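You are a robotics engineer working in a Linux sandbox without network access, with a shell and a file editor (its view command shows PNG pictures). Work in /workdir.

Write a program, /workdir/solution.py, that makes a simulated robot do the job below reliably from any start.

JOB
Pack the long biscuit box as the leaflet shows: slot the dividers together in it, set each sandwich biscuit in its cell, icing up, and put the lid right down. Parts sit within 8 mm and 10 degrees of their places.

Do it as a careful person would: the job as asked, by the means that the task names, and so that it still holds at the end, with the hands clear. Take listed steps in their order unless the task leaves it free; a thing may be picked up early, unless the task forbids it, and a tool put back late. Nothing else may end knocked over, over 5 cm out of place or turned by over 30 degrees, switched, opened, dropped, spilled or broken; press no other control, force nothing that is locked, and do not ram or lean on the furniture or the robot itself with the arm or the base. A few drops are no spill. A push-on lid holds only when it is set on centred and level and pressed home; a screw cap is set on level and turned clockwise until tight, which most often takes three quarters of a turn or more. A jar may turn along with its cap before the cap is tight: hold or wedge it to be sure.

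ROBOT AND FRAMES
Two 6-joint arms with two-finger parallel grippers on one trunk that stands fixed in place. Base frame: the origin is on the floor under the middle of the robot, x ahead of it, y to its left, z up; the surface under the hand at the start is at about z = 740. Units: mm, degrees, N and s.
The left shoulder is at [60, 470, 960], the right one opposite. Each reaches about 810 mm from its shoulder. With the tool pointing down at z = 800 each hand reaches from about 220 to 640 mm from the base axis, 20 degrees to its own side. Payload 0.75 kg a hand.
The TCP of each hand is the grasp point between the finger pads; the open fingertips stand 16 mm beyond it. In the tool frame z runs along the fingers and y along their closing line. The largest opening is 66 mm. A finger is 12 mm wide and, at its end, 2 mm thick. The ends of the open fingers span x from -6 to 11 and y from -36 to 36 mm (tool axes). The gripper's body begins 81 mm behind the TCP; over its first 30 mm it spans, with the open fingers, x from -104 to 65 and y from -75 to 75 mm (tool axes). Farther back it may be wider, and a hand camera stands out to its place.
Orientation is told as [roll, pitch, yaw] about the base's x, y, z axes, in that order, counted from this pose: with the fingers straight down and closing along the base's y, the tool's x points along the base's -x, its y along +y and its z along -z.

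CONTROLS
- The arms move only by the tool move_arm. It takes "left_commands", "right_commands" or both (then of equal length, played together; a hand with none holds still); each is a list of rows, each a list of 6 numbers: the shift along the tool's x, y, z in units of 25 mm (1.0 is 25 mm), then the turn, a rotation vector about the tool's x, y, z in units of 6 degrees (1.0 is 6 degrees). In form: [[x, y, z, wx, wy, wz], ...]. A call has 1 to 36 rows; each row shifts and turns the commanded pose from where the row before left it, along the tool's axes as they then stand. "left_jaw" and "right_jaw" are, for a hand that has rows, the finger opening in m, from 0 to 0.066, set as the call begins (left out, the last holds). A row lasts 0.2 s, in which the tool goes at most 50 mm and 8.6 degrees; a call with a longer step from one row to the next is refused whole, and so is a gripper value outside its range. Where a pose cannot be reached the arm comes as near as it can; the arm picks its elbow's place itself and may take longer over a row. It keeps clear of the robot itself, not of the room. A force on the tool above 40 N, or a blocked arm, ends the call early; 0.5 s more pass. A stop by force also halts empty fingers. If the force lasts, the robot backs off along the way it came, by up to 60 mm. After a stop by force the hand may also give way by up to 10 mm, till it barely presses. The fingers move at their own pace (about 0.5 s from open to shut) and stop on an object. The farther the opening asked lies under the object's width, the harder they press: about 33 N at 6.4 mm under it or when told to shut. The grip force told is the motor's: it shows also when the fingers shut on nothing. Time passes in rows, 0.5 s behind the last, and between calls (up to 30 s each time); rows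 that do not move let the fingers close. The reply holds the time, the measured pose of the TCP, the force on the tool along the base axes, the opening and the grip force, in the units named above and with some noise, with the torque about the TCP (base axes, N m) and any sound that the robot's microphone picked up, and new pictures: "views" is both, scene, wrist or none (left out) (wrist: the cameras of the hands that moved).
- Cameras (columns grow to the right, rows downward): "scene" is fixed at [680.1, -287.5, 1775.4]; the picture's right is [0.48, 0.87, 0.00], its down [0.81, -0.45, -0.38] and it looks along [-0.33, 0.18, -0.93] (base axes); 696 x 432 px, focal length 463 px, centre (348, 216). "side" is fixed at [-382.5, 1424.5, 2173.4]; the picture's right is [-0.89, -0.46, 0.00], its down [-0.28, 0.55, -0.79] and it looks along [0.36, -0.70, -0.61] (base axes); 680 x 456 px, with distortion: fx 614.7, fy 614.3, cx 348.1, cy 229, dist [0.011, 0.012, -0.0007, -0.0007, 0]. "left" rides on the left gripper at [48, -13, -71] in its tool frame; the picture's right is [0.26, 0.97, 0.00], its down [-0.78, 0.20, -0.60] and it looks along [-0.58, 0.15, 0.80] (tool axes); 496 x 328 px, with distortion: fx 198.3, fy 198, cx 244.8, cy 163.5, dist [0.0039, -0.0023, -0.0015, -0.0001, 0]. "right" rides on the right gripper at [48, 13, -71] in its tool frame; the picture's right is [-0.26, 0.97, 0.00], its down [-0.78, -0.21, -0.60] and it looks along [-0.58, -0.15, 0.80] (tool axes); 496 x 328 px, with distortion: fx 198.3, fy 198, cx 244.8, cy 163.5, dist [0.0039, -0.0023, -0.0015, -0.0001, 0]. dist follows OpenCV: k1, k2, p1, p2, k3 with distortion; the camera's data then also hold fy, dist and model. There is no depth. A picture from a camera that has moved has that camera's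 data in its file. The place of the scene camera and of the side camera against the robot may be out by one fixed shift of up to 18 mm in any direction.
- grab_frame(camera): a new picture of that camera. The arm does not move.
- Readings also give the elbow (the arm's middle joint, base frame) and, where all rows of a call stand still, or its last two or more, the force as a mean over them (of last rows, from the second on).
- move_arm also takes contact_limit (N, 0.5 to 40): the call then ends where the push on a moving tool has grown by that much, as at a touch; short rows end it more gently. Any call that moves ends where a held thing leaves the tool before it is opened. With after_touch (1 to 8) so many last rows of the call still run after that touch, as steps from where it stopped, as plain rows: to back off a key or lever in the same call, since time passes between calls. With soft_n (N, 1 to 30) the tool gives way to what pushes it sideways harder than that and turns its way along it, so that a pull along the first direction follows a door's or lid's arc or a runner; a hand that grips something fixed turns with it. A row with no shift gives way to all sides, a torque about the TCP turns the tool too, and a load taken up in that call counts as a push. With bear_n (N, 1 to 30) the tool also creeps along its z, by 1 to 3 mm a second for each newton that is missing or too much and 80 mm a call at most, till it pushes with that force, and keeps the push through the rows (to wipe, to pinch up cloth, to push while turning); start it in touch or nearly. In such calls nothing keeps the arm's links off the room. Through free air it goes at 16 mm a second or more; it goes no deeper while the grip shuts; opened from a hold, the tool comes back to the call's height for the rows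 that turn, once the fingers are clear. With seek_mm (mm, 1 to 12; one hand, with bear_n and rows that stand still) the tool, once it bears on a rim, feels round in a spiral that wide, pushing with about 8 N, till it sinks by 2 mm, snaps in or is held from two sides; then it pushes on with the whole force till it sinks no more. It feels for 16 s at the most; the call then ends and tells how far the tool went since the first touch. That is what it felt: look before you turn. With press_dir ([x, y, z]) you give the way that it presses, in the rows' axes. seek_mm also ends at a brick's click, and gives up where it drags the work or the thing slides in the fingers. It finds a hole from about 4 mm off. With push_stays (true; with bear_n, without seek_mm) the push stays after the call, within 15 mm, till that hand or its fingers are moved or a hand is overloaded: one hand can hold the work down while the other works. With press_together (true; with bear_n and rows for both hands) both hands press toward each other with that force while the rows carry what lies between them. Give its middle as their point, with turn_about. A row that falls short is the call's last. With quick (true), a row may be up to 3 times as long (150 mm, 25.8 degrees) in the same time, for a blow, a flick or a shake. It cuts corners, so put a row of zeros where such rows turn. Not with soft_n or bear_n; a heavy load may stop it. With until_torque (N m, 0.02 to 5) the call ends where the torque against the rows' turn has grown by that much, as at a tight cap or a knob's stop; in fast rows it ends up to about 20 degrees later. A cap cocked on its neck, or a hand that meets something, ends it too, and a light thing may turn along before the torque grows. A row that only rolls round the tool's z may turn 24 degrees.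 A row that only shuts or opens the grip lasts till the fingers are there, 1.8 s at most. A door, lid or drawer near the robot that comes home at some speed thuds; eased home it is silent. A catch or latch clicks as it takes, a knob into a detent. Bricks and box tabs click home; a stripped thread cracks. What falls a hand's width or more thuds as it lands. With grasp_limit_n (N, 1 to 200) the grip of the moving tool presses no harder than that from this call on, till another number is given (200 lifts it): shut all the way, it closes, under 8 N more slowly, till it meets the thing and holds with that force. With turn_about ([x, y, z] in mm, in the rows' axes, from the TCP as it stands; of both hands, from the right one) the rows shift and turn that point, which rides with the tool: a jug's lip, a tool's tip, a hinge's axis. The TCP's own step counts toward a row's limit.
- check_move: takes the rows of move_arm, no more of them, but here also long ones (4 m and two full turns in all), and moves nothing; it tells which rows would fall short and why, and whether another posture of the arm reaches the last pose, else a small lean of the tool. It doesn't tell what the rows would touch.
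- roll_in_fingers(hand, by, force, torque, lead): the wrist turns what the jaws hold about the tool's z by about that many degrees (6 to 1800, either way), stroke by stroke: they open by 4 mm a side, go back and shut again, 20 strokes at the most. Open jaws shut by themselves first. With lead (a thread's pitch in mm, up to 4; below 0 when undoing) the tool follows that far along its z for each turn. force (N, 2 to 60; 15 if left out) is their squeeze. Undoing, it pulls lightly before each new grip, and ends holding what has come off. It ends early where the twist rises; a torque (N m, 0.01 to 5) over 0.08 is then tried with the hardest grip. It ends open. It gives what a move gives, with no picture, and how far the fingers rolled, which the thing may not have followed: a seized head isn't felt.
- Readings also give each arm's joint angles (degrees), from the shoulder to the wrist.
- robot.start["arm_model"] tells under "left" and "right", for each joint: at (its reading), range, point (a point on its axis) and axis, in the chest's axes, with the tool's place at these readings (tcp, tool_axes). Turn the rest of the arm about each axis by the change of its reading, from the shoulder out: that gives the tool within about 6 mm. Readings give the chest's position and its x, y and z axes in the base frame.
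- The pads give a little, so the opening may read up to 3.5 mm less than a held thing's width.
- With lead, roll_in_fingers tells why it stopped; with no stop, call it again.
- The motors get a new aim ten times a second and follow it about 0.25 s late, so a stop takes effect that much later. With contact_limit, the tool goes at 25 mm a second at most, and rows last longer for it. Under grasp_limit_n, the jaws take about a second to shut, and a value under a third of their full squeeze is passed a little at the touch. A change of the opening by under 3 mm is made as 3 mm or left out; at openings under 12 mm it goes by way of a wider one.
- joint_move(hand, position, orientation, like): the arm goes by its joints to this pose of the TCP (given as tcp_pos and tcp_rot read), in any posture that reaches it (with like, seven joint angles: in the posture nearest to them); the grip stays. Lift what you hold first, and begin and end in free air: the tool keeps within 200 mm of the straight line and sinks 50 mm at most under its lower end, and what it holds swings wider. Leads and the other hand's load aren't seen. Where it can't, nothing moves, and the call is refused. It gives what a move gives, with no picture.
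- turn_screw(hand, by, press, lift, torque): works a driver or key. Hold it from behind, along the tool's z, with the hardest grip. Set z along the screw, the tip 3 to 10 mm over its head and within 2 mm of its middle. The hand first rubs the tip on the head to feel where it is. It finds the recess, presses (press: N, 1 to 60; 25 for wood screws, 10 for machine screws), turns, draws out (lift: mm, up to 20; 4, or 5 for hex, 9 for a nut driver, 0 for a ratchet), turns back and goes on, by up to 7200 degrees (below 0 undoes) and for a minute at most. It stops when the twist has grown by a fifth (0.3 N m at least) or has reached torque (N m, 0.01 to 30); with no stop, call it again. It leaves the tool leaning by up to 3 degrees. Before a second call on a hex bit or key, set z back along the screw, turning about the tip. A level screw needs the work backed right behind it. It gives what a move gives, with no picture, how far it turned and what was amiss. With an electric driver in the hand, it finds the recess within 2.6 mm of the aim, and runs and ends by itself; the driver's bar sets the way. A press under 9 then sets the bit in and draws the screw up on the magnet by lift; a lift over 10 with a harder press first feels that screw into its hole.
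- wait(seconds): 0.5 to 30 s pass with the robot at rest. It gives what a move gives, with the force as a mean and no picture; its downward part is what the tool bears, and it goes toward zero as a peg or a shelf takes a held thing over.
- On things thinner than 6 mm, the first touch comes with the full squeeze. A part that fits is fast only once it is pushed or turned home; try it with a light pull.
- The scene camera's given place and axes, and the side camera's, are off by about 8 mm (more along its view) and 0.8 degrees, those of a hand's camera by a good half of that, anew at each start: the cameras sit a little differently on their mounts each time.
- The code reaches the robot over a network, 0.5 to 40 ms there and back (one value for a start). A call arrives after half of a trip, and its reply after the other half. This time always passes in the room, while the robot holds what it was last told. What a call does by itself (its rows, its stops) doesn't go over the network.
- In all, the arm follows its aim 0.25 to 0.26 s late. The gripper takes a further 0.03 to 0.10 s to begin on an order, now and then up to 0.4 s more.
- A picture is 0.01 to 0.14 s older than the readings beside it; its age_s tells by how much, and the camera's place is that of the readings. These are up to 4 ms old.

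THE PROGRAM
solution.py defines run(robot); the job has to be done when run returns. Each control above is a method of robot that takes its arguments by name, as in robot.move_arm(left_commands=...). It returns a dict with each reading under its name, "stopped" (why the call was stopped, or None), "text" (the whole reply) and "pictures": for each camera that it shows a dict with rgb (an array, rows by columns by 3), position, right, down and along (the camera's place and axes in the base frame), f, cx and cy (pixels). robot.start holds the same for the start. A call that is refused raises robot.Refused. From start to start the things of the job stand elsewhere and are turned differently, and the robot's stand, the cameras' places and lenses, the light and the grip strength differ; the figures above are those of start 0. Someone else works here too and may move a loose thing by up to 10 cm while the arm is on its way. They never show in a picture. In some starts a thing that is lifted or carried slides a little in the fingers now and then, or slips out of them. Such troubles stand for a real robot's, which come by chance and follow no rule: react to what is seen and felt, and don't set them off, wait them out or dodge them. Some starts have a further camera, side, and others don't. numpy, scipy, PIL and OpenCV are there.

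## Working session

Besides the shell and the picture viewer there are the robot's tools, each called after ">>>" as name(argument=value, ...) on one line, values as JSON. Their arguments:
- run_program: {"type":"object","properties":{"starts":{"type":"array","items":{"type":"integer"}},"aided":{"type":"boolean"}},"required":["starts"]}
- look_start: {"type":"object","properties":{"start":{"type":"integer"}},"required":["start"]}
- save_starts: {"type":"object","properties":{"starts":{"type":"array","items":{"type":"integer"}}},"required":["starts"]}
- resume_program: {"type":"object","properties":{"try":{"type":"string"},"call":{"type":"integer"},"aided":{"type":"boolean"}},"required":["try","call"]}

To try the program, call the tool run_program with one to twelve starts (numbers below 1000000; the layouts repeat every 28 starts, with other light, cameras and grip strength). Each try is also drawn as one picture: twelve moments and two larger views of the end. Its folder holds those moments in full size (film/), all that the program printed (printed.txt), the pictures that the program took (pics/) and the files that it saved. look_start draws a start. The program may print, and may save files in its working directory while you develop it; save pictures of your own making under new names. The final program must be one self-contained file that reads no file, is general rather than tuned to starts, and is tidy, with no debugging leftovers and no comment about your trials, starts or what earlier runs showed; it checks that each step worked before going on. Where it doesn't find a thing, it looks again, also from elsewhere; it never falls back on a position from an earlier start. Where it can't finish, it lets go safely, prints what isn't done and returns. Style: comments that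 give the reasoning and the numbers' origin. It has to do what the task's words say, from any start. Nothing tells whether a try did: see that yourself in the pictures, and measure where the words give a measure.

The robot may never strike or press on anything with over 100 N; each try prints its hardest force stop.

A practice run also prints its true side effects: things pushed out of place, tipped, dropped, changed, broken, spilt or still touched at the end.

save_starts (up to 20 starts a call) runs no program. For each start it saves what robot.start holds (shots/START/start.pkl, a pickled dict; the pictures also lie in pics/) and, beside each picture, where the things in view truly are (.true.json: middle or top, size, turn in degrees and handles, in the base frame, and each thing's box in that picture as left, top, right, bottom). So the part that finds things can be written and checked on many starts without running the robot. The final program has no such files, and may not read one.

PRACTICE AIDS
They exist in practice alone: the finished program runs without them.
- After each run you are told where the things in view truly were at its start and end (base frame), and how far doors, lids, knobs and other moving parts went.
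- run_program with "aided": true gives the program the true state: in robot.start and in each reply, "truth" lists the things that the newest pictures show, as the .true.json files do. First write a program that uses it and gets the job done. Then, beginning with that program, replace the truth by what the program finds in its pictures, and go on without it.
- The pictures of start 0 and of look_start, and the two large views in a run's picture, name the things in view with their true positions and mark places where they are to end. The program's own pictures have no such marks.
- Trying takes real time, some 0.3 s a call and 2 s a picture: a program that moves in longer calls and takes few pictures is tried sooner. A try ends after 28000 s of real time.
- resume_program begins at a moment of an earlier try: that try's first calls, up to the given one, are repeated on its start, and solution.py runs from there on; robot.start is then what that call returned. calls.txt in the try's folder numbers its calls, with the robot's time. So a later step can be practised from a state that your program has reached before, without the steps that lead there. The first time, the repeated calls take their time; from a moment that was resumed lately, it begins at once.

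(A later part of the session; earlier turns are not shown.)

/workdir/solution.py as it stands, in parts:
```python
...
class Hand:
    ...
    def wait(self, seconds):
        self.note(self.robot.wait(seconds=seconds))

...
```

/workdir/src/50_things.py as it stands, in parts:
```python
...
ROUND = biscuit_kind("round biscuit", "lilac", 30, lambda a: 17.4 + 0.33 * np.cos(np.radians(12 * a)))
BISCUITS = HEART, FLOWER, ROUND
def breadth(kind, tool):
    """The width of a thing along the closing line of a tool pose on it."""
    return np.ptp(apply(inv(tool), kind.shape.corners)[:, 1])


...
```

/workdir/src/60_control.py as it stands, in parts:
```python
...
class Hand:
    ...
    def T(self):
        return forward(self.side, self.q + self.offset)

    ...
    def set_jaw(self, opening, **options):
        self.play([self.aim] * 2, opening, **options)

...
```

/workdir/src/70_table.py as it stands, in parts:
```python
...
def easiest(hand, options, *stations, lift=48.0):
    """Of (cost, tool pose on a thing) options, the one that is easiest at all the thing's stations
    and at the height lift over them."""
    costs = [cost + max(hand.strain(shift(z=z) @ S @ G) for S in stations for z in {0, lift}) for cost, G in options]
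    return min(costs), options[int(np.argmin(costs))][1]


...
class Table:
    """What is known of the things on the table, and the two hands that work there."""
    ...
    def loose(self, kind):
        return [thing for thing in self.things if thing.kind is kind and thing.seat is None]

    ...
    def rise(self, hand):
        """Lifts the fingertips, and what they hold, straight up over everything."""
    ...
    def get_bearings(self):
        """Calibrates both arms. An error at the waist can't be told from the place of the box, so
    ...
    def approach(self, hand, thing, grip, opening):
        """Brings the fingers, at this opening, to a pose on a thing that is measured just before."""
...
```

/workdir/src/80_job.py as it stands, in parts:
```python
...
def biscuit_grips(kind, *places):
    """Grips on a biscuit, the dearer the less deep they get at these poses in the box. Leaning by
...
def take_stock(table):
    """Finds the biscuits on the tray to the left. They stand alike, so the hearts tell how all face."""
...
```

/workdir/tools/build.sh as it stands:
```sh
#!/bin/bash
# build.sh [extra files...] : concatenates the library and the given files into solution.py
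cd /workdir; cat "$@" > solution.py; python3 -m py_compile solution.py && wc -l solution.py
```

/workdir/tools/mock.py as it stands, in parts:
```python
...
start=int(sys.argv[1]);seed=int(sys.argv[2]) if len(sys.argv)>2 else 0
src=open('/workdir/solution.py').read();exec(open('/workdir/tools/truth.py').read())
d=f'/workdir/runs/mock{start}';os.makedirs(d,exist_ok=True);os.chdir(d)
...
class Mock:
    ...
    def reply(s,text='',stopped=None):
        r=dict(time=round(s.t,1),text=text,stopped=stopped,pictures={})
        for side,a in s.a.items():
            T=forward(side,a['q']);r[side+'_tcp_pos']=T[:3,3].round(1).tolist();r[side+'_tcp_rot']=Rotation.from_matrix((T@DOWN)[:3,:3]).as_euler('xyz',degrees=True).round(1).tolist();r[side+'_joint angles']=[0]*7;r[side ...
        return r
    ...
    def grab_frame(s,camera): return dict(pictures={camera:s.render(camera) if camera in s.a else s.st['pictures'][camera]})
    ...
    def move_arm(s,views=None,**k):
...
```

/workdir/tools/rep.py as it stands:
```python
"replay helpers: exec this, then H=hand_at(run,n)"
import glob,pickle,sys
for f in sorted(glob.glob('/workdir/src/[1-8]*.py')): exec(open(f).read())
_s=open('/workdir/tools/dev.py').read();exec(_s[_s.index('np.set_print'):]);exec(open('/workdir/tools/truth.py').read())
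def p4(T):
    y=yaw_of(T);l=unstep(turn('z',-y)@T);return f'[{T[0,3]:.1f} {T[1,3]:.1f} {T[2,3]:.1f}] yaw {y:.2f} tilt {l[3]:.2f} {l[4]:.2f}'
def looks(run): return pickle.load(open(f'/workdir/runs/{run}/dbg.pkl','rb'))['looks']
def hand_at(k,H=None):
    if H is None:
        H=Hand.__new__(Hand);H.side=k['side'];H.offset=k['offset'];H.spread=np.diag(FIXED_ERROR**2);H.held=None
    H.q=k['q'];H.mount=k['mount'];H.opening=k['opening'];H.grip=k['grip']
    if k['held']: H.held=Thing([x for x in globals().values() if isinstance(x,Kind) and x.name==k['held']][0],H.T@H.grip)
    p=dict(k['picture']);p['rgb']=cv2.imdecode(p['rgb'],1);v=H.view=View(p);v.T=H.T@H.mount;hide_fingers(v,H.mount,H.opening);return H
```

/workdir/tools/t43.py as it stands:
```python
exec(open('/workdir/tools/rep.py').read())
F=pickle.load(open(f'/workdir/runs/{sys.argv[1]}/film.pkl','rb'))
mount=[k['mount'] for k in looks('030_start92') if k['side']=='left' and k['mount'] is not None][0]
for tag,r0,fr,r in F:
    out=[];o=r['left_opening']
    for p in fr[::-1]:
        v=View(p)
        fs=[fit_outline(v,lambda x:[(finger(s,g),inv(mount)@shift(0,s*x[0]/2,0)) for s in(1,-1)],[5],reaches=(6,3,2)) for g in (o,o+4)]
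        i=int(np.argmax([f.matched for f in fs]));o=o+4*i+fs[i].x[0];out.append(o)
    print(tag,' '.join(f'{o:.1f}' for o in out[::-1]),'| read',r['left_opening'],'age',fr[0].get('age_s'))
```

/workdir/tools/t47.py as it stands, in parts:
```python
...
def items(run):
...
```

```bash
cd /workdir && cat > tools/x_film.py <<'E'
import pickle,time
def run(robot):
    F=[];sign=[1]
    def film(mm,lim,start,n):
        robot.move_arm(left_commands=[[0]*6]*2,left_jaw=start/1000,grasp_limit_n=200)
        r0=robot.wait(seconds=.5);sign[0]*=-1
        r=robot.move_arm(left_commands=[[0,0,0,0,0,0]],right_commands=[[0,0,0.1*sign[0],0,0,0]],left_jaw=mm/1000,grasp_limit_n=lim)
        a=(round(r['time']-r0['time'],2),r['left_opening'],r['left_grip_force'],r['stopped'])
        fr=[]
        for i in range(n):
            g=robot.grab_frame(camera='left');p=dict(g['pictures']['left']);p['t']=g['taken']-r0['time'];fr.append(p);time.sleep(.04)
        r=robot.wait(seconds=.5)
        F.append((f'{mm} lim{lim} from{start} {a} end {r["left_grip_force"]}',{k:v for k,v in r0.items() if k!='pictures'},fr,{k:v for k,v in r.items() if k!='pictures'}))
    for rep in range(5):
        film(32.5,12,66,18)
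    for rep in range(4):
        film(32.5,200,66,12)
    for rep in range(4):
        film(32.5,2.5,56+rep*.75,30)
    for rep in range(4):
        film(0,2.5,56+rep*.75,36)
    robot.move_arm(left_commands=[[0]*6]*2,left_jaw=.056,grasp_limit_n=200)
    pickle.dump(F,open('film.pkl','wb'))
    raise SystemError('experiment')
E
cp tools/x_film.py solution.py; sed -n 62,73p runs/041_start90/calls.txt
```

```text
62 102.1 s wait
63 103.2 s move_arm
64 105.2 s move_arm
65 106.5 s move_arm
66 107.3 s move_arm
67 108.9 s move_arm
68 111.0 s move_arm
69 113.0 s move_arm
70 115.1 s move_arm
71 116.2 s move_arm
72 117.4 s move_arm
73 119.4 s wait
```

>>> resume_program(try="041_start90", call=71)

```text
start 90: the program crashed; ended at 120 s after 4 calls; force stops 0; side effects: gb flower1 is still touched; picture: runs/047_start90/film.png
truly, at the start (base frame, mm): long biscuit box middle [365.0, -124.0, 757.0], turned -101.0 degrees; long divider middle [337.0, -433.0, 759.0], turned -91.0 degrees; short divider middle [468.0, -360.0, 759.0], turned -1.0 degrees; short divider middle [467.0, -410.0, 759.0], turned -1.0 degrees; short divider middle [467.0, -460.0, 759.0], turned -1.0 degrees; short divider middle [466.0, -510.0, 759.0], turned -1.0 degrees; heart sandwich biscuit middle [357.0, 142.0, 754.0], turned -104.0 degrees; flower sandwich biscuit middle [325.0, 286.0, 754.0], turned -104.0 degrees; round sandwich biscuit middle [501.0, 175.0, 754.0], turned -104.0 degrees; heart sandwich biscuit middle [389.0, 271.0, 754.0], turned -104.0 degrees; flower sandwich biscuit middle [421.0, 127.0, 754.0], turned -104.0 degrees; flower sandwich biscuit middle [309.0, 222.0, 754.0], turned -104.0 degrees; heart sandwich biscuit middle [453.0, 255.0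, 754.0], turned -104.0 degrees; round sandwich biscuit middle [485.0, 111.0, 754.0], turned -104.0 degrees; flower sandwich biscuit middle [373.0, 206.0, 754.0], turned -104.0 degrees; heart sandwich biscuit middle [293.0, 158.0, 754.0], turned -104.0 degrees
truly, at the end (base frame, mm): long biscuit box middle [365.0, -124.0, 757.0], turned -101.0 degrees; long divider middle [337.0, -433.0, 759.0], turned -91.0 degrees; short divider middle [468.0, -360.0, 759.0], turned -1.0 degrees; short divider middle [467.0, -410.0, 759.0], turned -1.0 degrees; short divider middle [467.0, -460.0, 759.0], turned -1.0 degrees; short divider middle [466.0, -510.0, 759.0], turned -1.0 degrees; heart sandwich biscuit middle [357.0, 142.0, 754.0], turned -104.0 degrees; flower sandwich biscuit middle [325.0, 286.0, 754.0], turned -104.0 degrees; round sandwich biscuit middle [501.0, 175.0, 754.0], turned -104.0 degrees; heart sandwich biscuit middle [389.0, 271.0, 754.0], turned -104.0 degrees; flower sandwich biscuit middle [421.0, 127.0, 754.0], turned -104.0 degrees; flower sandwich biscuit middle [308.0, 221.0, 754.0], turned -105.0 degrees; heart sandwich biscuit middle [453.0, 255.0, 754.0], turned -104.0 degrees; round sandwich biscuit middle [485.0, 111.0, 754.0], turned -104.0 degrees; flower sandwich biscuit middle [373.0, 206.0, 754.0], turned -104.0 degrees; heart sandwich biscuit middle [293.0, 158.0, 754.0], turned -104.0 degrees
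Traceback (most recent call last):
  File "solution.py", line 15, in run
    film(32.5,12,66,18)
    ~~~~^^^^^^^^^^^^^^^
  File "solution.py", line 11, in film
    g=robot.grab_frame(camera='left');p=dict(g['pictures']['left']);p['t']=g['taken']-r0['time'];fr.append(p);time.sleep(.04)
                                                                           ~~~~~~~~~~^~~~~~~~~~~
TypeError: unsupported operand type(s) for -: 'str' and 'float'
```

```bash
cd /workdir && sed -i "s/p\['t'\]=g\['taken'\]-r0\['time'\]/p['t']=float(g['taken'].split()[0])-r0['time']/; /raise SystemError/d" tools/x_film.py && cp tools/x_film.py solution.py; cat runs/037_start92/printed.txt
```

```text
50.9
lim2 call took 1.3 35.3 1.3
  taken 2.500000000000007 29.6 10.4
```

```bash
cd /workdir && sed -i "s/p\['t'\]=float(g\['taken'\].split()\[0\])-r0\['time'\];//; s/end {r\[\"left_grip_force\"\]}/end {r[\"left_grip_force\"]} dt{(r[\"time\"]-r0[\"time\"]-a[0]-1)\/n:.3f}/" tools/x_film.py && cp tools/x_film.py solution.py; python3 -m py_compile solution.py; grep -n "grab_frame\|F.append" solution.py
```

```text
11:            g=robot.grab_frame(camera='left');p=dict(g['pictures']['left']);fr.append(p);time.sleep(.04)
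13:        F.append((f'{mm} lim{lim} from{start} {a} end {r["left_grip_force"]} dt{(r["time"]-r0["time"]-a[0]-1)/n:.3f}',{k:v for k,v in r0.items() if k!='pictures'},fr,{k:v for k,v in r.items() if k!='pictures'}))
```

>>> resume_program(try="041_start90", call=71)

```text
start 90: the program ran to its end; ended at 220 s after 471 calls; force stops 0; side effects: none; picture: runs/048_start90/film.png
truly, at the start (base frame, mm): long biscuit box middle [365.0, -124.0, 757.0], turned -101.0 degrees; long divider middle [337.0, -433.0, 759.0], turned -91.0 degrees; short divider middle [468.0, -360.0, 759.0], turned -1.0 degrees; short divider middle [467.0, -410.0, 759.0], turned -1.0 degrees; short divider middle [467.0, -460.0, 759.0], turned -1.0 degrees; short divider middle [466.0, -510.0, 759.0], turned -1.0 degrees; heart sandwich biscuit middle [357.0, 142.0, 754.0], turned -104.0 degrees; flower sandwich biscuit middle [325.0, 286.0, 754.0], turned -104.0 degrees; round sandwich biscuit middle [501.0, 175.0, 754.0], turned -104.0 degrees; heart sandwich biscuit middle [389.0, 271.0, 754.0], turned -104.0 degrees; flower sandwich biscuit middle [421.0, 127.0, 754.0], turned -104.0 degrees; flower sandwich biscuit middle [309.0, 222.0, 754.0], turned -104.0 degrees; heart sandwich biscuit middle [453.0, 255.0, 754.0], turned -104.0 degrees; round sandwich biscuit middle [485.0, 111.0, 754.0], turned -104.0 degrees; flower sandwich biscuit middle [373.0, 206.0, 754.0], turned -104.0 degrees; heart sandwich biscuit middle [293.0, 158.0, 754.0], turned -104.0 degrees
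truly, at the end (base frame, mm): long biscuit box middle [365.0, -124.0, 757.0], turned -101.0 degrees; long divider middle [337.0, -433.0, 759.0], turned -91.0 degrees; short divider middle [468.0, -360.0, 759.0], turned -1.0 degrees; short divider middle [467.0, -410.0, 759.0], turned -1.0 degrees; short divider middle [467.0, -460.0, 759.0], turned -1.0 degrees; short divider middle [466.0, -510.0, 759.0], turned -1.0 degrees; heart sandwich biscuit middle [357.0, 142.0, 754.0], turned -104.0 degrees; flower sandwich biscuit middle [324.0, 285.0, 754.0], turned -104.0 degrees; round sandwich biscuit middle [501.0, 175.0, 754.0], turned -104.0 degrees; heart sandwich biscuit middle [389.0, 271.0, 754.0], turned -104.0 degrees; flower sandwich biscuit middle [421.0, 127.0, 754.0], turned -104.0 degrees; flower sandwich biscuit middle [308.0, 221.0, 754.0], turned -105.0 degrees; heart sandwich biscuit middle [453.0, 255.0, 754.0], turned -104.0 degrees; round sandwich biscuit middle [485.0, 111.0, 754.0], turned -104.0 degrees; flower sandwich biscuit middle [373.0, 206.0, 754.0], turned -104.0 degrees; heart sandwich biscuit middle [293.0, 158.0, 754.0], turned -104.0 degrees
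```

```bash
cd /workdir; sed -i "s/looks('030_start92')/looks(sys.argv[2])/" tools/t43.py && python3 tools/t43.py 048_start90 029_start90 | sed 's/ age.*//'
```

```text
32.5 lim12 from66 (1.3, 40.8, 0.0, None) end 12.3 dt0.072 40.9 37.2 36.0 36.0 35.5 35.2 34.5 33.9 33.3 32.9 32.6 32.4 31.1 30.0 29.1 28.6 31.1 33.0 | read 28.6
32.5 lim12 from66 (1.3, 38.2, 0.1, None) end 1.3 dt0.072 39.1 38.1 36.1 34.4 34.2 33.9 33.6 33.3 33.1 33.0 32.9 32.8 32.8 32.8 32.7 32.7 32.7 32.7 | read 32.5
32.5 lim12 from66 (0.7, 50.0, 0.0, None) end 1.4 dt0.078 48.5 46.2 46.2 43.6 41.2 41.2 36.5 36.3 36.3 34.4 34.4 34.0 33.7 33.4 33.2 33.1 33.0 33.0 | read 32.6
32.5 lim12 from66 (1.0, 45.9, 0.0, None) end 1.5 dt0.072 46.0 41.4 41.0 41.0 36.1 36.1 35.1 34.5 34.3 34.0 33.6 33.3 33.1 32.7 32.6 32.5 32.4 32.3 | read 32.0
32.5 lim12 from66 (1.5, 36.0, 0.1, None) end 1.1 dt0.072 36.2 35.4 34.3 34.1 33.8 33.6 33.4 33.3 33.1 33.0 32.9 32.9 32.8 32.8 32.8 32.8 32.8 32.8 | read 32.5
32.5 lim200 from66 (1.4, 32.0, 1.5, 'stopped in row 1 (left hand): the held thing left the tool; the commanded pose is now the measured one') end 1.6 dt0.067 32.1 32.1 32.0 32.1 32.0 32.0 32.0 32.0 32.0 32.0 32.0 32.0 | read 31.8
32.5 lim200 from66 (1.3, 32.0, 1.4, 'stopped in row 1 (left hand): the held thing left the tool; the commanded pose is now the measured one') end 1.5 dt0.075 32.1 32.0 32.0 32.0 32.0 32.0 32.0 32.0 32.0 32.0 32.0 32.0 | read 31.8
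32.5 lim200 from66 (1.4, 32.0, 2.4, 'stopped in row 1 (left hand): the held thing left the tool; the commanded pose is now the measured one') end 1.6 dt0.075 32.1 32.1 32.1 32.1 32.1 32.1 32.1 32.1 32.1 32.1 32.1 32.1 | read 32.0
32.5 lim200 from66 (0.8, 32.3, 4.1, None) end 9.1 dt0.075 32.5 31.5 30.1 29.2 28.4 28.3 32.9 33.0 33.0 33.0 33.0 33.1 | read 27.0
32.5 lim2.5 from56.0 (0.7, 45.9, 0.0, None) end 9.9 dt0.073 46.0 46.0 43.2 43.0 43.0 40.2 40.0 38.7 37.2 37.1 35.8 34.2 34.2 34.3 34.1 33.8 33.3 32.7 31.9 30.7 29.6 28.4 27.9 27.5 32.7 32.9 32.9 32.9 32.9 32.9 | read 27.9
32.5 lim2.5 from56.75 (1.3, 41.1, 0.1, None) end 1.0 dt0.073 41.3 40.5 38.3 38.3 35.6 35.4 35.4 34.0 33.7 33.6 33.3 33.2 33.1 33.0 32.9 32.9 32.8 32.8 32.8 32.8 32.8 32.7 32.7 32.7 32.7 32.7 32.7 32.7 32.8 32.7 | read 32.5
32.5 lim2.5 from57.5 (0.7, 48.5, 0.1, None) end 1.3 dt0.073 48.6 46.1 45.6 45.4 42.7 42.7 40.1 39.7 39.7 37.1 36.7 36.5 34.2 34.1 34.1 33.7 33.3 32.8 32.5 31.3 30.0 28.6 28.0 31.7 33.0 33.0 33.0 33.0 33.0 33.1 | read 32.0
32.5 lim2.5 from58.25 (1.2, 42.7, 0.1, None) end 0.3 dt0.077 42.7 42.7 39.7 39.7 37.4 36.8 36.8 34.2 34.2 34.1 33.5 33.0 32.8 32.6 30.7 29.5 28.7 28.0 27.5 32.8 33.0 33.0 33.0 33.0 33.0 33.1 33.2 33.3 33.3 33.4 | read 32.6
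0 lim2.5 from56.0 (1.2, 39.8, 0.1, None) end 1.8 dt0.075 39.9 39.9 37.0 36.9 35.0 34.2 34.2 34.1 33.7 33.1 32.8 32.5 32.3 32.2 32.1 32.0 31.9 31.9 31.8 31.8 31.7 31.3 30.8 31.0 31.1 31.0 30.9 30.8 30.7 30.8 30.8 30.8 30.8 30.8 30.9 30.9 | read 30.6
0 lim2.5 from56.75 (0.7, 46.8, 0.1, None) end 1.5 dt0.075 46.8 46.7 43.9 43.8 42.2 40.8 40.8 39.2 37.8 37.8 35.0 34.9 34.9 33.7 33.5 33.3 33.0 32.8 32.7 32.6 32.5 32.5 32.4 32.1 31.6 31.3 31.5 31.6 31.6 31.5 31.5 31.4 31.3 31.3 31.3 31.2 | read 30.9
0 lim2.5 from57.5 (1.2, 42.0, 0.1, None) end 1.6 dt0.075 42.1 42.1 39.1 39.1 38.2 36.2 36.2 35.2 34.0 33.9 33.8 33.7 33.6 33.2 32.7 32.3 32.2 32.1 31.9 31.4 31.5 31.6 31.6 31.4 31.0 31.0 31.0 31.0 31.1 31.1 31.1 31.2 31.2 31.2 31.2 31.2 | read 30.9
0 lim2.5 from58.25 (0.7, 47.9, 0.1, None) end 2.0 dt0.075 48.1 48.1 45.5 45.1 45.1 42.2 42.1 41.7 39.2 39.1 36.6 36.2 36.2 34.0 34.0 33.9 33.8 33.6 33.2 32.8 32.2 31.8 31.9 32.0 31.9 31.3 31.3 31.3 31.3 31.2 30.9 30.9 30.9 30.9 30.9 31.0 | read 30.8
```

```bash
cd /workdir && printf 'def run(robot):\n    robot.wait(seconds=.5)\n' > solution.py; tail -1 runs/041_start92/calls.txt; tail -1 runs/040_start92/calls.txt
```

```text
418 671.2 s move_arm
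364 714.0 s move_arm
```

>>> resume_program(try="041_start90", call=409)

```text
start 90: the program ran to its end; ended at 643 s after 1 calls; force stops 0; side effects: none; picture: runs/049_start90/film.png
truly, at the start (base frame, mm): long biscuit box middle [365.0, -124.0, 757.0], turned -101.0 degrees; long divider middle [337.0, -433.0, 759.0], turned -91.0 degrees; short divider middle [468.0, -360.0, 759.0], turned -1.0 degrees; short divider middle [467.0, -410.0, 759.0], turned -1.0 degrees; short divider middle [467.0, -460.0, 759.0], turned -1.0 degrees; short divider middle [466.0, -510.0, 759.0], turned -1.0 degrees; heart sandwich biscuit middle [357.0, 142.0, 754.0], turned -104.0 degrees; flower sandwich biscuit middle [325.0, 286.0, 754.0], turned -104.0 degrees; round sandwich biscuit middle [501.0, 175.0, 754.0], turned -104.0 degrees; heart sandwich biscuit middle [389.0, 271.0, 754.0], turned -104.0 degrees; flower sandwich biscuit middle [421.0, 127.0, 754.0], turned -104.0 degrees; flower sandwich biscuit middle [309.0, 222.0, 754.0], turned -104.0 degrees; heart sandwich biscuit middle [453.0, 255.0, 754.0], turned -104.0 degrees; round sandwich biscuit middle [485.0, 111.0, 754.0], turned -104.0 degrees; flower sandwich biscuit middle [373.0, 206.0, 754.0], turned -104.0 degrees; heart sandwich biscuit middle [293.0, 158.0, 754.0], turned -104.0 degrees
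truly, at the end (base frame, mm): long biscuit box middle [365.0, -124.0, 757.0], turned -101.0 degrees; long divider middle [337.0, -433.0, 759.0], turned -91.0 degrees; short divider middle [468.0, -360.0, 759.0], turned -1.0 degrees; short divider middle [467.0, -410.0, 759.0], turned -1.0 degrees; short divider middle [467.0, -460.0, 759.0], turned -1.0 degrees; short divider middle [466.0, -510.0, 759.0], turned -1.0 degrees; heart sandwich biscuit middle [359.0, 139.0, 754.0], turned -103.0 degrees; flower sandwich biscuit middle [325.0, 286.0, 754.0], turned -104.0 degrees; round sandwich biscuit middle [501.0, 173.0, 754.0], turned -105.0 degrees; heart sandwich biscuit middle [388.0, 270.0, 754.0], turned -104.0 degrees; flower sandwich biscuit middle [423.0, 125.0, 754.0], turned -104.0 degrees; flower sandwich biscuit middle [308.0, 221.0, 754.0], turned -105.0 degrees; heart sandwich biscuit middle [454.0, 252.0, 754.0], turned -104.0 degrees; round sandwich biscuit middle [487.0, 106.0, 754.0], turned -103.0 degrees; flower sandwich biscuit middle [375.0, 207.0, 754.0], turned -105.0 degrees; heart sandwich biscuit middle [293.0, 155.0, 754.0], turned -103.0 degrees
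```

>>> resume_program(try="041_start92", call=418)

```text
start 92: the program ran to its end; ended at 672 s after 1 calls; force stops 0; side effects: gb flower4 broken; gb heart6 broken; picture: runs/050_start92/film.png
truly, at the start (base frame, mm): long biscuit box middle [372.0, -60.0, 757.0], turned -85.0 degrees; long divider middle [315.0, -402.0, 759.0], turned 93.0 degrees; short divider middle [495.0, -292.0, 759.0], turned 7.0 degrees; short divider middle [501.0, -342.0, 759.0], turned 7.0 degrees; short divider middle [507.0, -392.0, 759.0], turned 7.0 degrees; short divider middle [512.0, -441.0, 759.0], turned 7.0 degrees; heart sandwich biscuit middle [410.0, 176.0, 754.0], turned -76.0 degrees; flower sandwich biscuit middle [313.0, 287.0, 754.0], turned -76.0 degrees; round sandwich biscuit middle [522.0, 273.0, 754.0], turned -76.0 degrees; heart sandwich biscuit middle [377.0, 304.0, 754.0], turned -76.0 degrees; flower sandwich biscuit middle [474.0, 192.0, 754.0], turned -76.0 degrees; flower sandwich biscuit middle [330.0, 223.0, 754.0], turned -76.0 degrees; heart sandwich biscuit middle [441.0, 320.0, 754.0], turned -76.0 degrees; round sandwich biscuit middle [538.0, 209.0, 754.0], turned -76.0 degrees; flower sandwich biscuit middle [394.0, 240.0, 754.0], turned -76.0 degrees; heart sandwich biscuit middle [346.0, 159.0, 754.0], turned -76.0 degrees
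truly, at the end (base frame, mm): long biscuit box middle [372.0, -60.0, 757.0], turned -85.0 degrees; long divider middle [315.0, -402.0, 759.0], turned 93.0 degrees; short divider middle [495.0, -292.0, 759.0], turned 7.0 degrees; short divider middle [501.0, -342.0, 759.0], turned 7.0 degrees; short divider middle [507.0, -392.0, 759.0], turned 7.0 degrees; short divider middle [512.0, -441.0, 759.0], turned 7.0 degrees; heart sandwich biscuit middle [409.0, 176.0, 754.0], turned -75.0 degrees; flower sandwich biscuit middle [311.0, 284.0, 754.0], turned -75.0 degrees; round sandwich biscuit middle [519.0, 272.0, 754.0], turned -73.0 degrees; heart sandwich biscuit middle [377.0, 303.0, 754.0], turned -76.0 degrees; flower sandwich biscuit middle [473.0, 192.0, 754.0], turned -74.0 degrees; flower sandwich biscuit middle [327.0, 222.0, 754.0], turned -74.0 degrees; heart sandwich biscuit middle [441.0, 322.0, 754.0], turned -76.0 degrees; round sandwich biscuit middle [538.0, 207.0, 754.0], turned -72.0 degrees; flower sandwich biscuit middle [396.0, 239.0, 754.0], turned -75.0 degrees; heart sandwich biscuit middle [348.0, 157.0, 754.0], turned -75.0 degrees
```

```bash
cd /workdir && grep -n wait runs/041_start92/calls.txt | head -3; sed -n 30,37p runs/041_start92/calls.txt; python3 - <<'E'
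s=open('/workdir/tools/x_film.py').read()
a=s.index("    for rep in range(5):");b=s.index("    robot.move_arm(left_commands=[[0]*6]*2,left_jaw=.056,grasp_limit_n=200)\n    pickle")
s=s[:a]+"""    for lim in (1,2.5,4.5):
        for rep in range(5):
            film(0,lim,53+rep*.6,48)
"""+s[b:]
open('/workdir/solution.py','w').write(s)
E
grep -h "^shut [lr][a-z]* [012]\.[0-9] " runs/029_start9[02]/log.txt runs/04[246]_*/log.txt | awk '{print $4}' | tr '\n' ' ' | cut -c1-600
```

```text
38:38 68.4 s wait
41:41 72.7 s wait
44:44 77.4 s wait
30 55.4 s move_arm
31 56.1 s move_arm
32 57.9 s move_arm
33 59.9 s move_arm
34 61.8 s move_arm
35 64.0 s move_arm
36 65.1 s move_arm
37 66.4 s move_arm
21.8 21.1 22.1 21.9 22.0 3.8 3.7 32.7 33.9 33.5 33.2 33.3 29.7 33.0 33.1 32.5 33.0 33.1 33.3 32.9 33.1 21.9 22.1 22.3 22.2 22.4 33.0 33.0 33.3 33.3 32.8 33.6 32.3 32.8 32.9 32.5 33.2 33.0 32.8 32.6 33.3 33.4 20.8 30.0 29.9 29.8 29.8 30.0 25.0 24.9 24.6 25.4 24.9 33.4 32.9 33.1 33.1 33.3 33.2 22.5 22.2 21.5 21.9 21.8 32.7 32.9 33.0 32.7 33.6 33.0 32.8 33.0 33.0 33.3 26.3 26.2 26.5 25.8 26.2 25.7 19.6 32.5 33.2 33.4 33.0 32.9 30.2 30.4 30.1 30.4 30.7 32.4 33.2 32.3 33.1 33.0 21.9 21.5 21.7 21.7 21.9 22.3 33.1 33.6 32.9 32.4 33.0 33.0 25.9 25.8 25.5 25.9 25.8 26.3 22.0 21.6 22.3 21.5 21.8 33.2 33
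```

>>> resume_program(try="041_start92", call=36)

```text
start 92: the program ran to its end; ended at 175 s after 781 calls; force stops 0; side effects: gb flower1 broken; picture: runs/051_start92/film.png
truly, at the start (base frame, mm): long biscuit box middle [372.0, -60.0, 757.0], turned -85.0 degrees; long divider middle [315.0, -402.0, 759.0], turned 93.0 degrees; short divider middle [495.0, -292.0, 759.0], turned 7.0 degrees; short divider middle [501.0, -342.0, 759.0], turned 7.0 degrees; short divider middle [507.0, -392.0, 759.0], turned 7.0 degrees; short divider middle [512.0, -441.0, 759.0], turned 7.0 degrees; heart sandwich biscuit middle [410.0, 176.0, 754.0], turned -76.0 degrees; flower sandwich biscuit middle [313.0, 287.0, 754.0], turned -76.0 degrees; round sandwich biscuit middle [522.0, 273.0, 754.0], turned -76.0 degrees; heart sandwich biscuit middle [377.0, 304.0, 754.0], turned -76.0 degrees; flower sandwich biscuit middle [474.0, 192.0, 754.0], turned -76.0 degrees; flower sandwich biscuit middle [330.0, 223.0, 754.0], turned -76.0 degrees; heart sandwich biscuit middle [441.0, 320.0, 754.0], turned -76.0 degrees; round sandwich biscuit middle [538.0, 209.0, 754.0], turned -76.0 degrees; flower sandwich biscuit middle [394.0, 240.0, 754.0], turned -76.0 degrees; heart sandwich biscuit middle [346.0, 159.0, 754.0], turned -76.0 degrees
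truly, at the end (base frame, mm): long biscuit box middle [372.0, -60.0, 757.0], turned -85.0 degrees; long divider middle [315.0, -402.0, 759.0], turned 93.0 degrees; short divider middle [495.0, -292.0, 759.0], turned 7.0 degrees; short divider middle [501.0, -342.0, 759.0], turned 7.0 degrees; short divider middle [507.0, -392.0, 759.0], turned 7.0 degrees; short divider middle [512.0, -441.0, 759.0], turned 7.0 degrees; heart sandwich biscuit middle [410.0, 176.0, 754.0], turned -76.0 degrees; flower sandwich biscuit middle [312.0, 287.0, 754.0], turned -76.0 degrees; round sandwich biscuit middle [521.0, 273.0, 754.0], turned -76.0 degrees; heart sandwich biscuit middle [377.0, 304.0, 754.0], turned -76.0 degrees; flower sandwich biscuit middle [474.0, 192.0, 754.0], turned -76.0 degrees; flower sandwich biscuit middle [330.0, 223.0, 754.0], turned -76.0 degrees; heart sandwich biscuit middle [441.0, 320.0, 754.0], turned -76.0 degrees; round sandwich biscuit middle [538.0, 209.0, 754.0], turned -76.0 degrees; flower sandwich biscuit middle [394.0, 240.0, 754.0], turned -76.0 degrees; heart sandwich biscuit middle [346.0, 159.0, 754.0], turned -76.0 degrees
```

```bash
cd /workdir; python3 tools/t43.py 051_start92 029_start92 | sed 's/ age.*//'
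```

```text
0 lim1 from53.0 (1.4, 35.0, 3.1, None) end 4.3 dt0.060 35.2 35.0 34.7 34.6 34.6 34.5 34.5 34.4 34.4 34.4 34.4 34.4 34.4 34.4 34.4 34.4 34.4 34.4 34.4 34.4 34.3 34.4 34.4 34.4 34.4 34.4 34.4 34.4 34.3 34.3 34.3 34.3 34.3 34.3 34.4 34.4 34.3 33.7 32.9 32.3 33.0 33.1 32.9 32.6 31.8 31.6 31.0 30.6 | read 29.8
0 lim1 from53.6 (0.7, 43.9, 0.1, None) end 1.1 dt0.060 43.9 43.9 43.9 41.0 41.0 40.9 38.7 38.0 38.0 35.8 35.6 35.5 35.4 35.3 35.3 35.2 35.2 35.2 35.2 35.2 35.2 34.6 34.3 34.4 34.5 34.4 34.0 33.7 33.7 33.7 33.6 33.6 33.6 33.6 33.7 33.6 33.7 33.6 33.6 33.7 33.7 33.7 33.7 33.6 33.7 33.7 33.7 33.7 | read 33.4
0 lim1 from54.2 (1.3, 38.6, 0.1, None) end 3.9 dt0.058 38.6 37.4 35.8 35.9 35.8 35.5 34.8 34.6 34.2 33.8 33.5 32.9 32.5 32.9 33.0 33.0 32.5 32.0 31.5 31.1 30.7 30.3 30.8 30.7 30.6 29.9 29.3 29.9 30.3 30.2 30.0 29.4 28.9 28.6 28.6 28.7 28.8 29.0 29.1 29.2 29.3 29.3 29.4 29.4 29.4 29.4 29.4 29.4 | read 29.3
0 lim1 from54.8 (0.7, 44.3, 0.1, None) end 4.0 dt0.060 44.3 44.3 44.1 41.4 41.3 41.1 38.7 38.4 38.4 35.7 35.5 35.4 35.3 34.7 34.2 33.8 33.7 33.3 32.6 32.0 32.4 32.4 32.2 31.7 31.3 30.9 30.3 30.0 29.7 30.1 30.2 29.8 29.5 28.9 29.3 29.7 29.8 29.8 29.3 28.8 28.3 28.2 28.3 28.5 28.7 28.5 28.4 28.2 | read 28.9
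0 lim1 from55.4 (1.3, 39.7, 0.0, None) end 0.7 dt0.060 39.9 37.5 36.9 36.9 36.9 34.6 34.5 34.5 34.4 34.3 34.2 34.2 34.2 34.2 34.1 34.2 34.1 34.1 33.4 33.2 33.3 33.4 33.4 32.9 32.6 32.6 32.6 32.6 32.6 32.6 32.6 32.6 32.6 32.6 32.6 32.6 32.6 32.6 32.6 32.6 32.6 32.6 32.6 32.6 32.6 32.6 32.6 32.6 | read 32.5
0 lim2.5 from53.0 (1.3, 37.4, 0.0, None) end 3.7 dt0.060 37.6 37.5 34.8 34.8 34.8 34.6 34.1 33.5 33.1 32.7 32.6 32.5 32.3 32.3 32.3 32.2 32.2 32.2 32.2 32.1 31.6 30.9 30.5 30.9 31.0 30.7 30.4 30.0 29.5 29.0 28.8 28.7 29.1 29.0 28.7 28.3 28.1 28.4 28.6 28.7 28.6 28.5 28.5 28.5 28.5 28.6 28.6 28.6 | read 28.5
0 lim2.5 from53.6 (1.4, 34.2, 5.4, None) end 3.1 dt0.060 34.8 34.2 33.9 33.5 33.4 33.3 33.1 33.1 33.0 33.0 33.0 33.0 32.4 31.7 31.8 32.0 31.9 31.4 30.9 30.5 30.3 29.7 29.4 29.7 29.5 29.5 29.0 29.0 29.1 29.2 29.3 29.3 29.4 29.4 29.5 29.5 29.5 29.5 29.5 29.5 29.5 29.5 29.5 29.5 29.5 29.5 29.5 29.5 | read 29.3
0 lim2.5 from54.2 (0.7, 44.3, 0.0, None) end 3.7 dt0.060 44.3 44.3 41.7 41.4 41.4 41.4 38.4 38.4 38.4 35.8 35.5 35.5 34.3 34.2 33.9 33.6 33.4 33.2 33.0 33.0 32.9 32.9 32.8 32.5 31.9 31.2 31.0 31.1 31.3 31.2 30.7 30.3 29.7 29.4 29.0 29.3 29.4 29.4 28.9 28.3 28.2 28.5 28.6 28.5 28.2 28.2 28.2 28.3 | read 28.7
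0 lim2.5 from54.8 (1.3, 38.6, 0.1, None) end 1.4 dt0.060 38.7 36.5 35.8 35.8 35.8 34.1 34.0 33.9 33.6 33.3 33.3 33.2 33.1 32.9 32.4 31.7 31.2 31.4 31.5 31.6 31.3 31.2 31.1 31.0 31.0 30.9 30.9 30.9 30.9 30.9 30.9 30.9 30.9 30.9 30.9 30.9 30.9 30.9 30.9 30.9 30.9 30.9 30.9 30.9 30.9 30.9 30.9 30.9 | read 30.8
0 lim2.5 from55.4 (1.3, 37.0, 0.0, None) end 1.6 dt0.060 38.4 36.9 36.9 35.3 34.4 34.4 34.3 34.2 34.0 33.8 33.2 32.7 32.1 31.5 31.5 31.8 31.8 31.6 31.4 31.3 31.3 31.3 31.3 31.3 31.3 31.3 31.3 31.2 31.3 31.2 31.3 31.3 31.2 31.3 31.3 31.2 31.2 31.3 31.2 31.2 31.2 31.3 31.2 31.3 31.3 31.2 31.2 31.2 | read 31.2
0 lim4.5 from53.0 (1.2, 38.2, 0.0, None) end 4.3 dt0.060 38.1 35.5 35.2 35.3 34.7 34.1 33.7 33.3 33.1 32.9 32.9 32.5 32.2 31.6 31.1 30.5 31.1 31.0 30.4 29.7 29.2 30.0 29.9 29.7 29.3 29.1 28.5 28.3 27.9 27.9 28.0 28.3 28.4 28.4 28.4 28.5 28.5 28.5 28.5 28.4 28.4 28.4 28.4 28.4 28.4 28.4 28.4 28.4 | read 28.1
0 lim4.5 from53.6 (1.3, 37.2, 0.1, None) end 4.4 dt0.060 37.3 37.3 34.5 34.5 34.5 34.2 34.0 33.1 32.9 32.6 32.3 32.2 32.1 31.8 31.5 31.0 30.4 30.1 30.4 30.2 29.9 29.3 28.8 29.2 29.4 29.1 28.5 27.9 28.3 28.2 27.9 27.6 27.6 27.2 27.0 27.0 27.2 27.3 27.4 27.5 27.5 27.6 27.6 27.6 27.6 27.6 27.6 27.6 | read 27.4
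0 lim4.5 from54.2 (2.0, 31.2, 3.1, None) end 3.5 dt0.062 31.3 31.1 31.0 30.9 30.5 29.9 29.4 29.1 29.3 29.5 29.3 28.7 28.4 28.5 28.7 28.5 28.2 28.1 28.0 28.0 28.1 28.2 28.2 28.2 28.2 28.1 28.1 28.1 28.1 28.1 28.1 28.1 28.1 28.1 28.1 28.1 28.1 28.1 28.1 28.1 28.1 28.1 28.1 28.1 28.1 28.1 28.1 28.0 | read 27.9
0 lim4.5 from54.8 (1.7, 32.7, 5.2, None) end 2.2 dt0.060 32.9 32.6 32.3 32.0 31.8 31.8 31.6 31.4 30.9 30.3 29.8 29.6 29.9 29.9 29.4 29.1 28.5 28.8 29.1 29.2 29.4 29.5 29.5 29.4 29.3 29.2 29.1 29.0 29.0 28.9 28.9 29.0 28.9 28.9 28.9 28.9 28.9 28.9 28.9 28.9 28.9 28.9 28.9 28.9 28.9 28.9 28.9 28.9 | read 28.7
0 lim4.5 from55.4 (0.9, 42.8, 0.0, None) end 4.5 dt0.060 42.9 42.7 42.7 40.0 39.8 39.8 39.0 36.9 36.9 36.8 34.1 33.9 33.9 33.2 33.1 32.6 32.2 31.9 31.7 31.5 31.5 31.4 30.9 30.3 29.7 29.5 30.0 30.0 29.7 28.9 28.6 29.0 28.9 28.8 28.4 28.1 27.6 27.4 27.8 27.7 27.6 27.0 26.6 26.5 26.2 26.0 25.9 25.7 | read 26.2
```

```bash
cd /workdir && cat > tools/x_grip.py <<'E'

def run(robot):
    out=open('grips.txt','w')
    table=Table(robot);table.get_bearings();take_stock(table);hand=table.left
    things=sorted([t for k in BISCUITS for t in table.loose(k)],key=lambda t:(t.kind.name,t.T[0,3]))
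    for i,b in enumerate(things):
        try:
            c,grip=easiest(hand,biscuit_grips(b.kind),b.T)
            w=breadth(b.kind,grip);table.approach(hand,b,grip,w+17);s=[];lim=(2.5,5,7.5,12,200)[i%5]
            w-=1.2*(b.kind is ROUND)
            for rep in range(12):
                d=(1.0,1.6,2.2)[rep%3]
                hand.set_jaw(w+9,grasp_limit_n=200);hand.set_jaw(w-d+3.3)
                a=[d,hand.opening];t0=hand.reply['time']
                hand.set_jaw(w-d,grasp_limit_n=lim)
                a+=[round(hand.reply['time']-t0,1),bool(hand.reply['stopped']),hand.opening,hand.squeeze]
                for _ in range(3): hand.wait(.5);a+=[hand.opening,hand.squeeze]
                s.append(a)
            hand.set_jaw(w+17,grasp_limit_n=200)
            print(repr((f'{lim}'+b.kind.name[0],b.T[:2,3].round().tolist(),round(float(w),1),s)),file=out,flush=True);table.rise(hand)
        except Trouble as t: pass
E
tools/build.sh src/*.py tools/x_grip.py
cat > tools/gr.py <<'E'
import sys,glob
for f in sorted(glob.glob(f'/workdir/runs/{sys.argv[1]}*/grips.txt')):
    print(f)
    for l in open(f):
        n,p,w,s=eval(l);print(n,p,w)
        for d in sorted({a[0] for a in s}):
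            print('  ',d,' | '.join(f"{a[2]}{'!' if a[3] else ''} "+' '.join(f"{o-(w-d):+.1f}/{q:.1f}" for o,q in list(zip(a[4::2],a[5::2]))[::int(sys.argv[2])]) for a in s if a[0]==d))
E
```

```text
1604 solution.py
```

>>> run_program(starts=[92], aided=true)

```text
start 92: the program ran to its end; ended at 928 s after 833 calls; force stops 0; side effects: gb heart0 broken; gb heart9 broken; picture: runs/052_start92/film.png
truly, at the start (base frame, mm): long biscuit box middle [372.0, -60.0, 757.0], turned -85.0 degrees; long divider middle [315.0, -402.0, 759.0], turned 93.0 degrees; short divider middle [495.0, -292.0, 759.0], turned 7.0 degrees; short divider middle [501.0, -342.0, 759.0], turned 7.0 degrees; short divider middle [507.0, -392.0, 759.0], turned 7.0 degrees; short divider middle [512.0, -441.0, 759.0], turned 7.0 degrees; heart sandwich biscuit middle [410.0, 176.0, 754.0], turned -76.0 degrees; flower sandwich biscuit middle [313.0, 287.0, 754.0], turned -76.0 degrees; round sandwich biscuit middle [522.0, 273.0, 754.0], turned -76.0 degrees; heart sandwich biscuit middle [377.0, 304.0, 754.0], turned -76.0 degrees; flower sandwich biscuit middle [474.0, 192.0, 754.0], turned -76.0 degrees; flower sandwich biscuit middle [330.0, 223.0, 754.0], turned -76.0 degrees; heart sandwich biscuit middle [441.0, 320.0, 754.0], turned -76.0 degrees; round sandwich biscuit middle [538.0, 209.0, 754.0], turned -76.0 degrees; flower sandwich biscuit middle [394.0, 240.0, 754.0], turned -76.0 degrees; heart sandwich biscuit middle [346.0, 159.0, 754.0], turned -76.0 degrees
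truly, at the end (base frame, mm): long biscuit box middle [372.0, -60.0, 757.0], turned -85.0 degrees; long divider middle [315.0, -402.0, 759.0], turned 93.0 degrees; short divider middle [495.0, -292.0, 759.0], turned 7.0 degrees; short divider middle [501.0, -342.0, 759.0], turned 7.0 degrees; short divider middle [507.0, -392.0, 759.0], turned 7.0 degrees; short divider middle [512.0, -441.0, 759.0], turned 7.0 degrees; heart sandwich biscuit middle [410.0, 174.0, 754.0], turned -74.0 degrees; flower sandwich biscuit middle [318.0, 283.0, 754.0], turned -75.0 degrees; round sandwich biscuit middle [521.0, 272.0, 754.0], turned -75.0 degrees; heart sandwich biscuit middle [376.0, 305.0, 754.0], turned -75.0 degrees; flower sandwich biscuit middle [474.0, 192.0, 754.0], turned -75.0 degrees; flower sandwich biscuit middle [330.0, 222.0, 754.0], turned -73.0 degrees; heart sandwich biscuit middle [440.0, 319.0, 754.0], turned -74.0 degrees; round sandwich biscuit middle [538.0, 208.0, 754.0], turned -88.0 degrees; flower sandwich biscuit middle [396.0, 239.0, 754.0], turned -75.0 degrees; heart sandwich biscuit middle [347.0, 161.0, 754.0], turned -75.0 degrees
```

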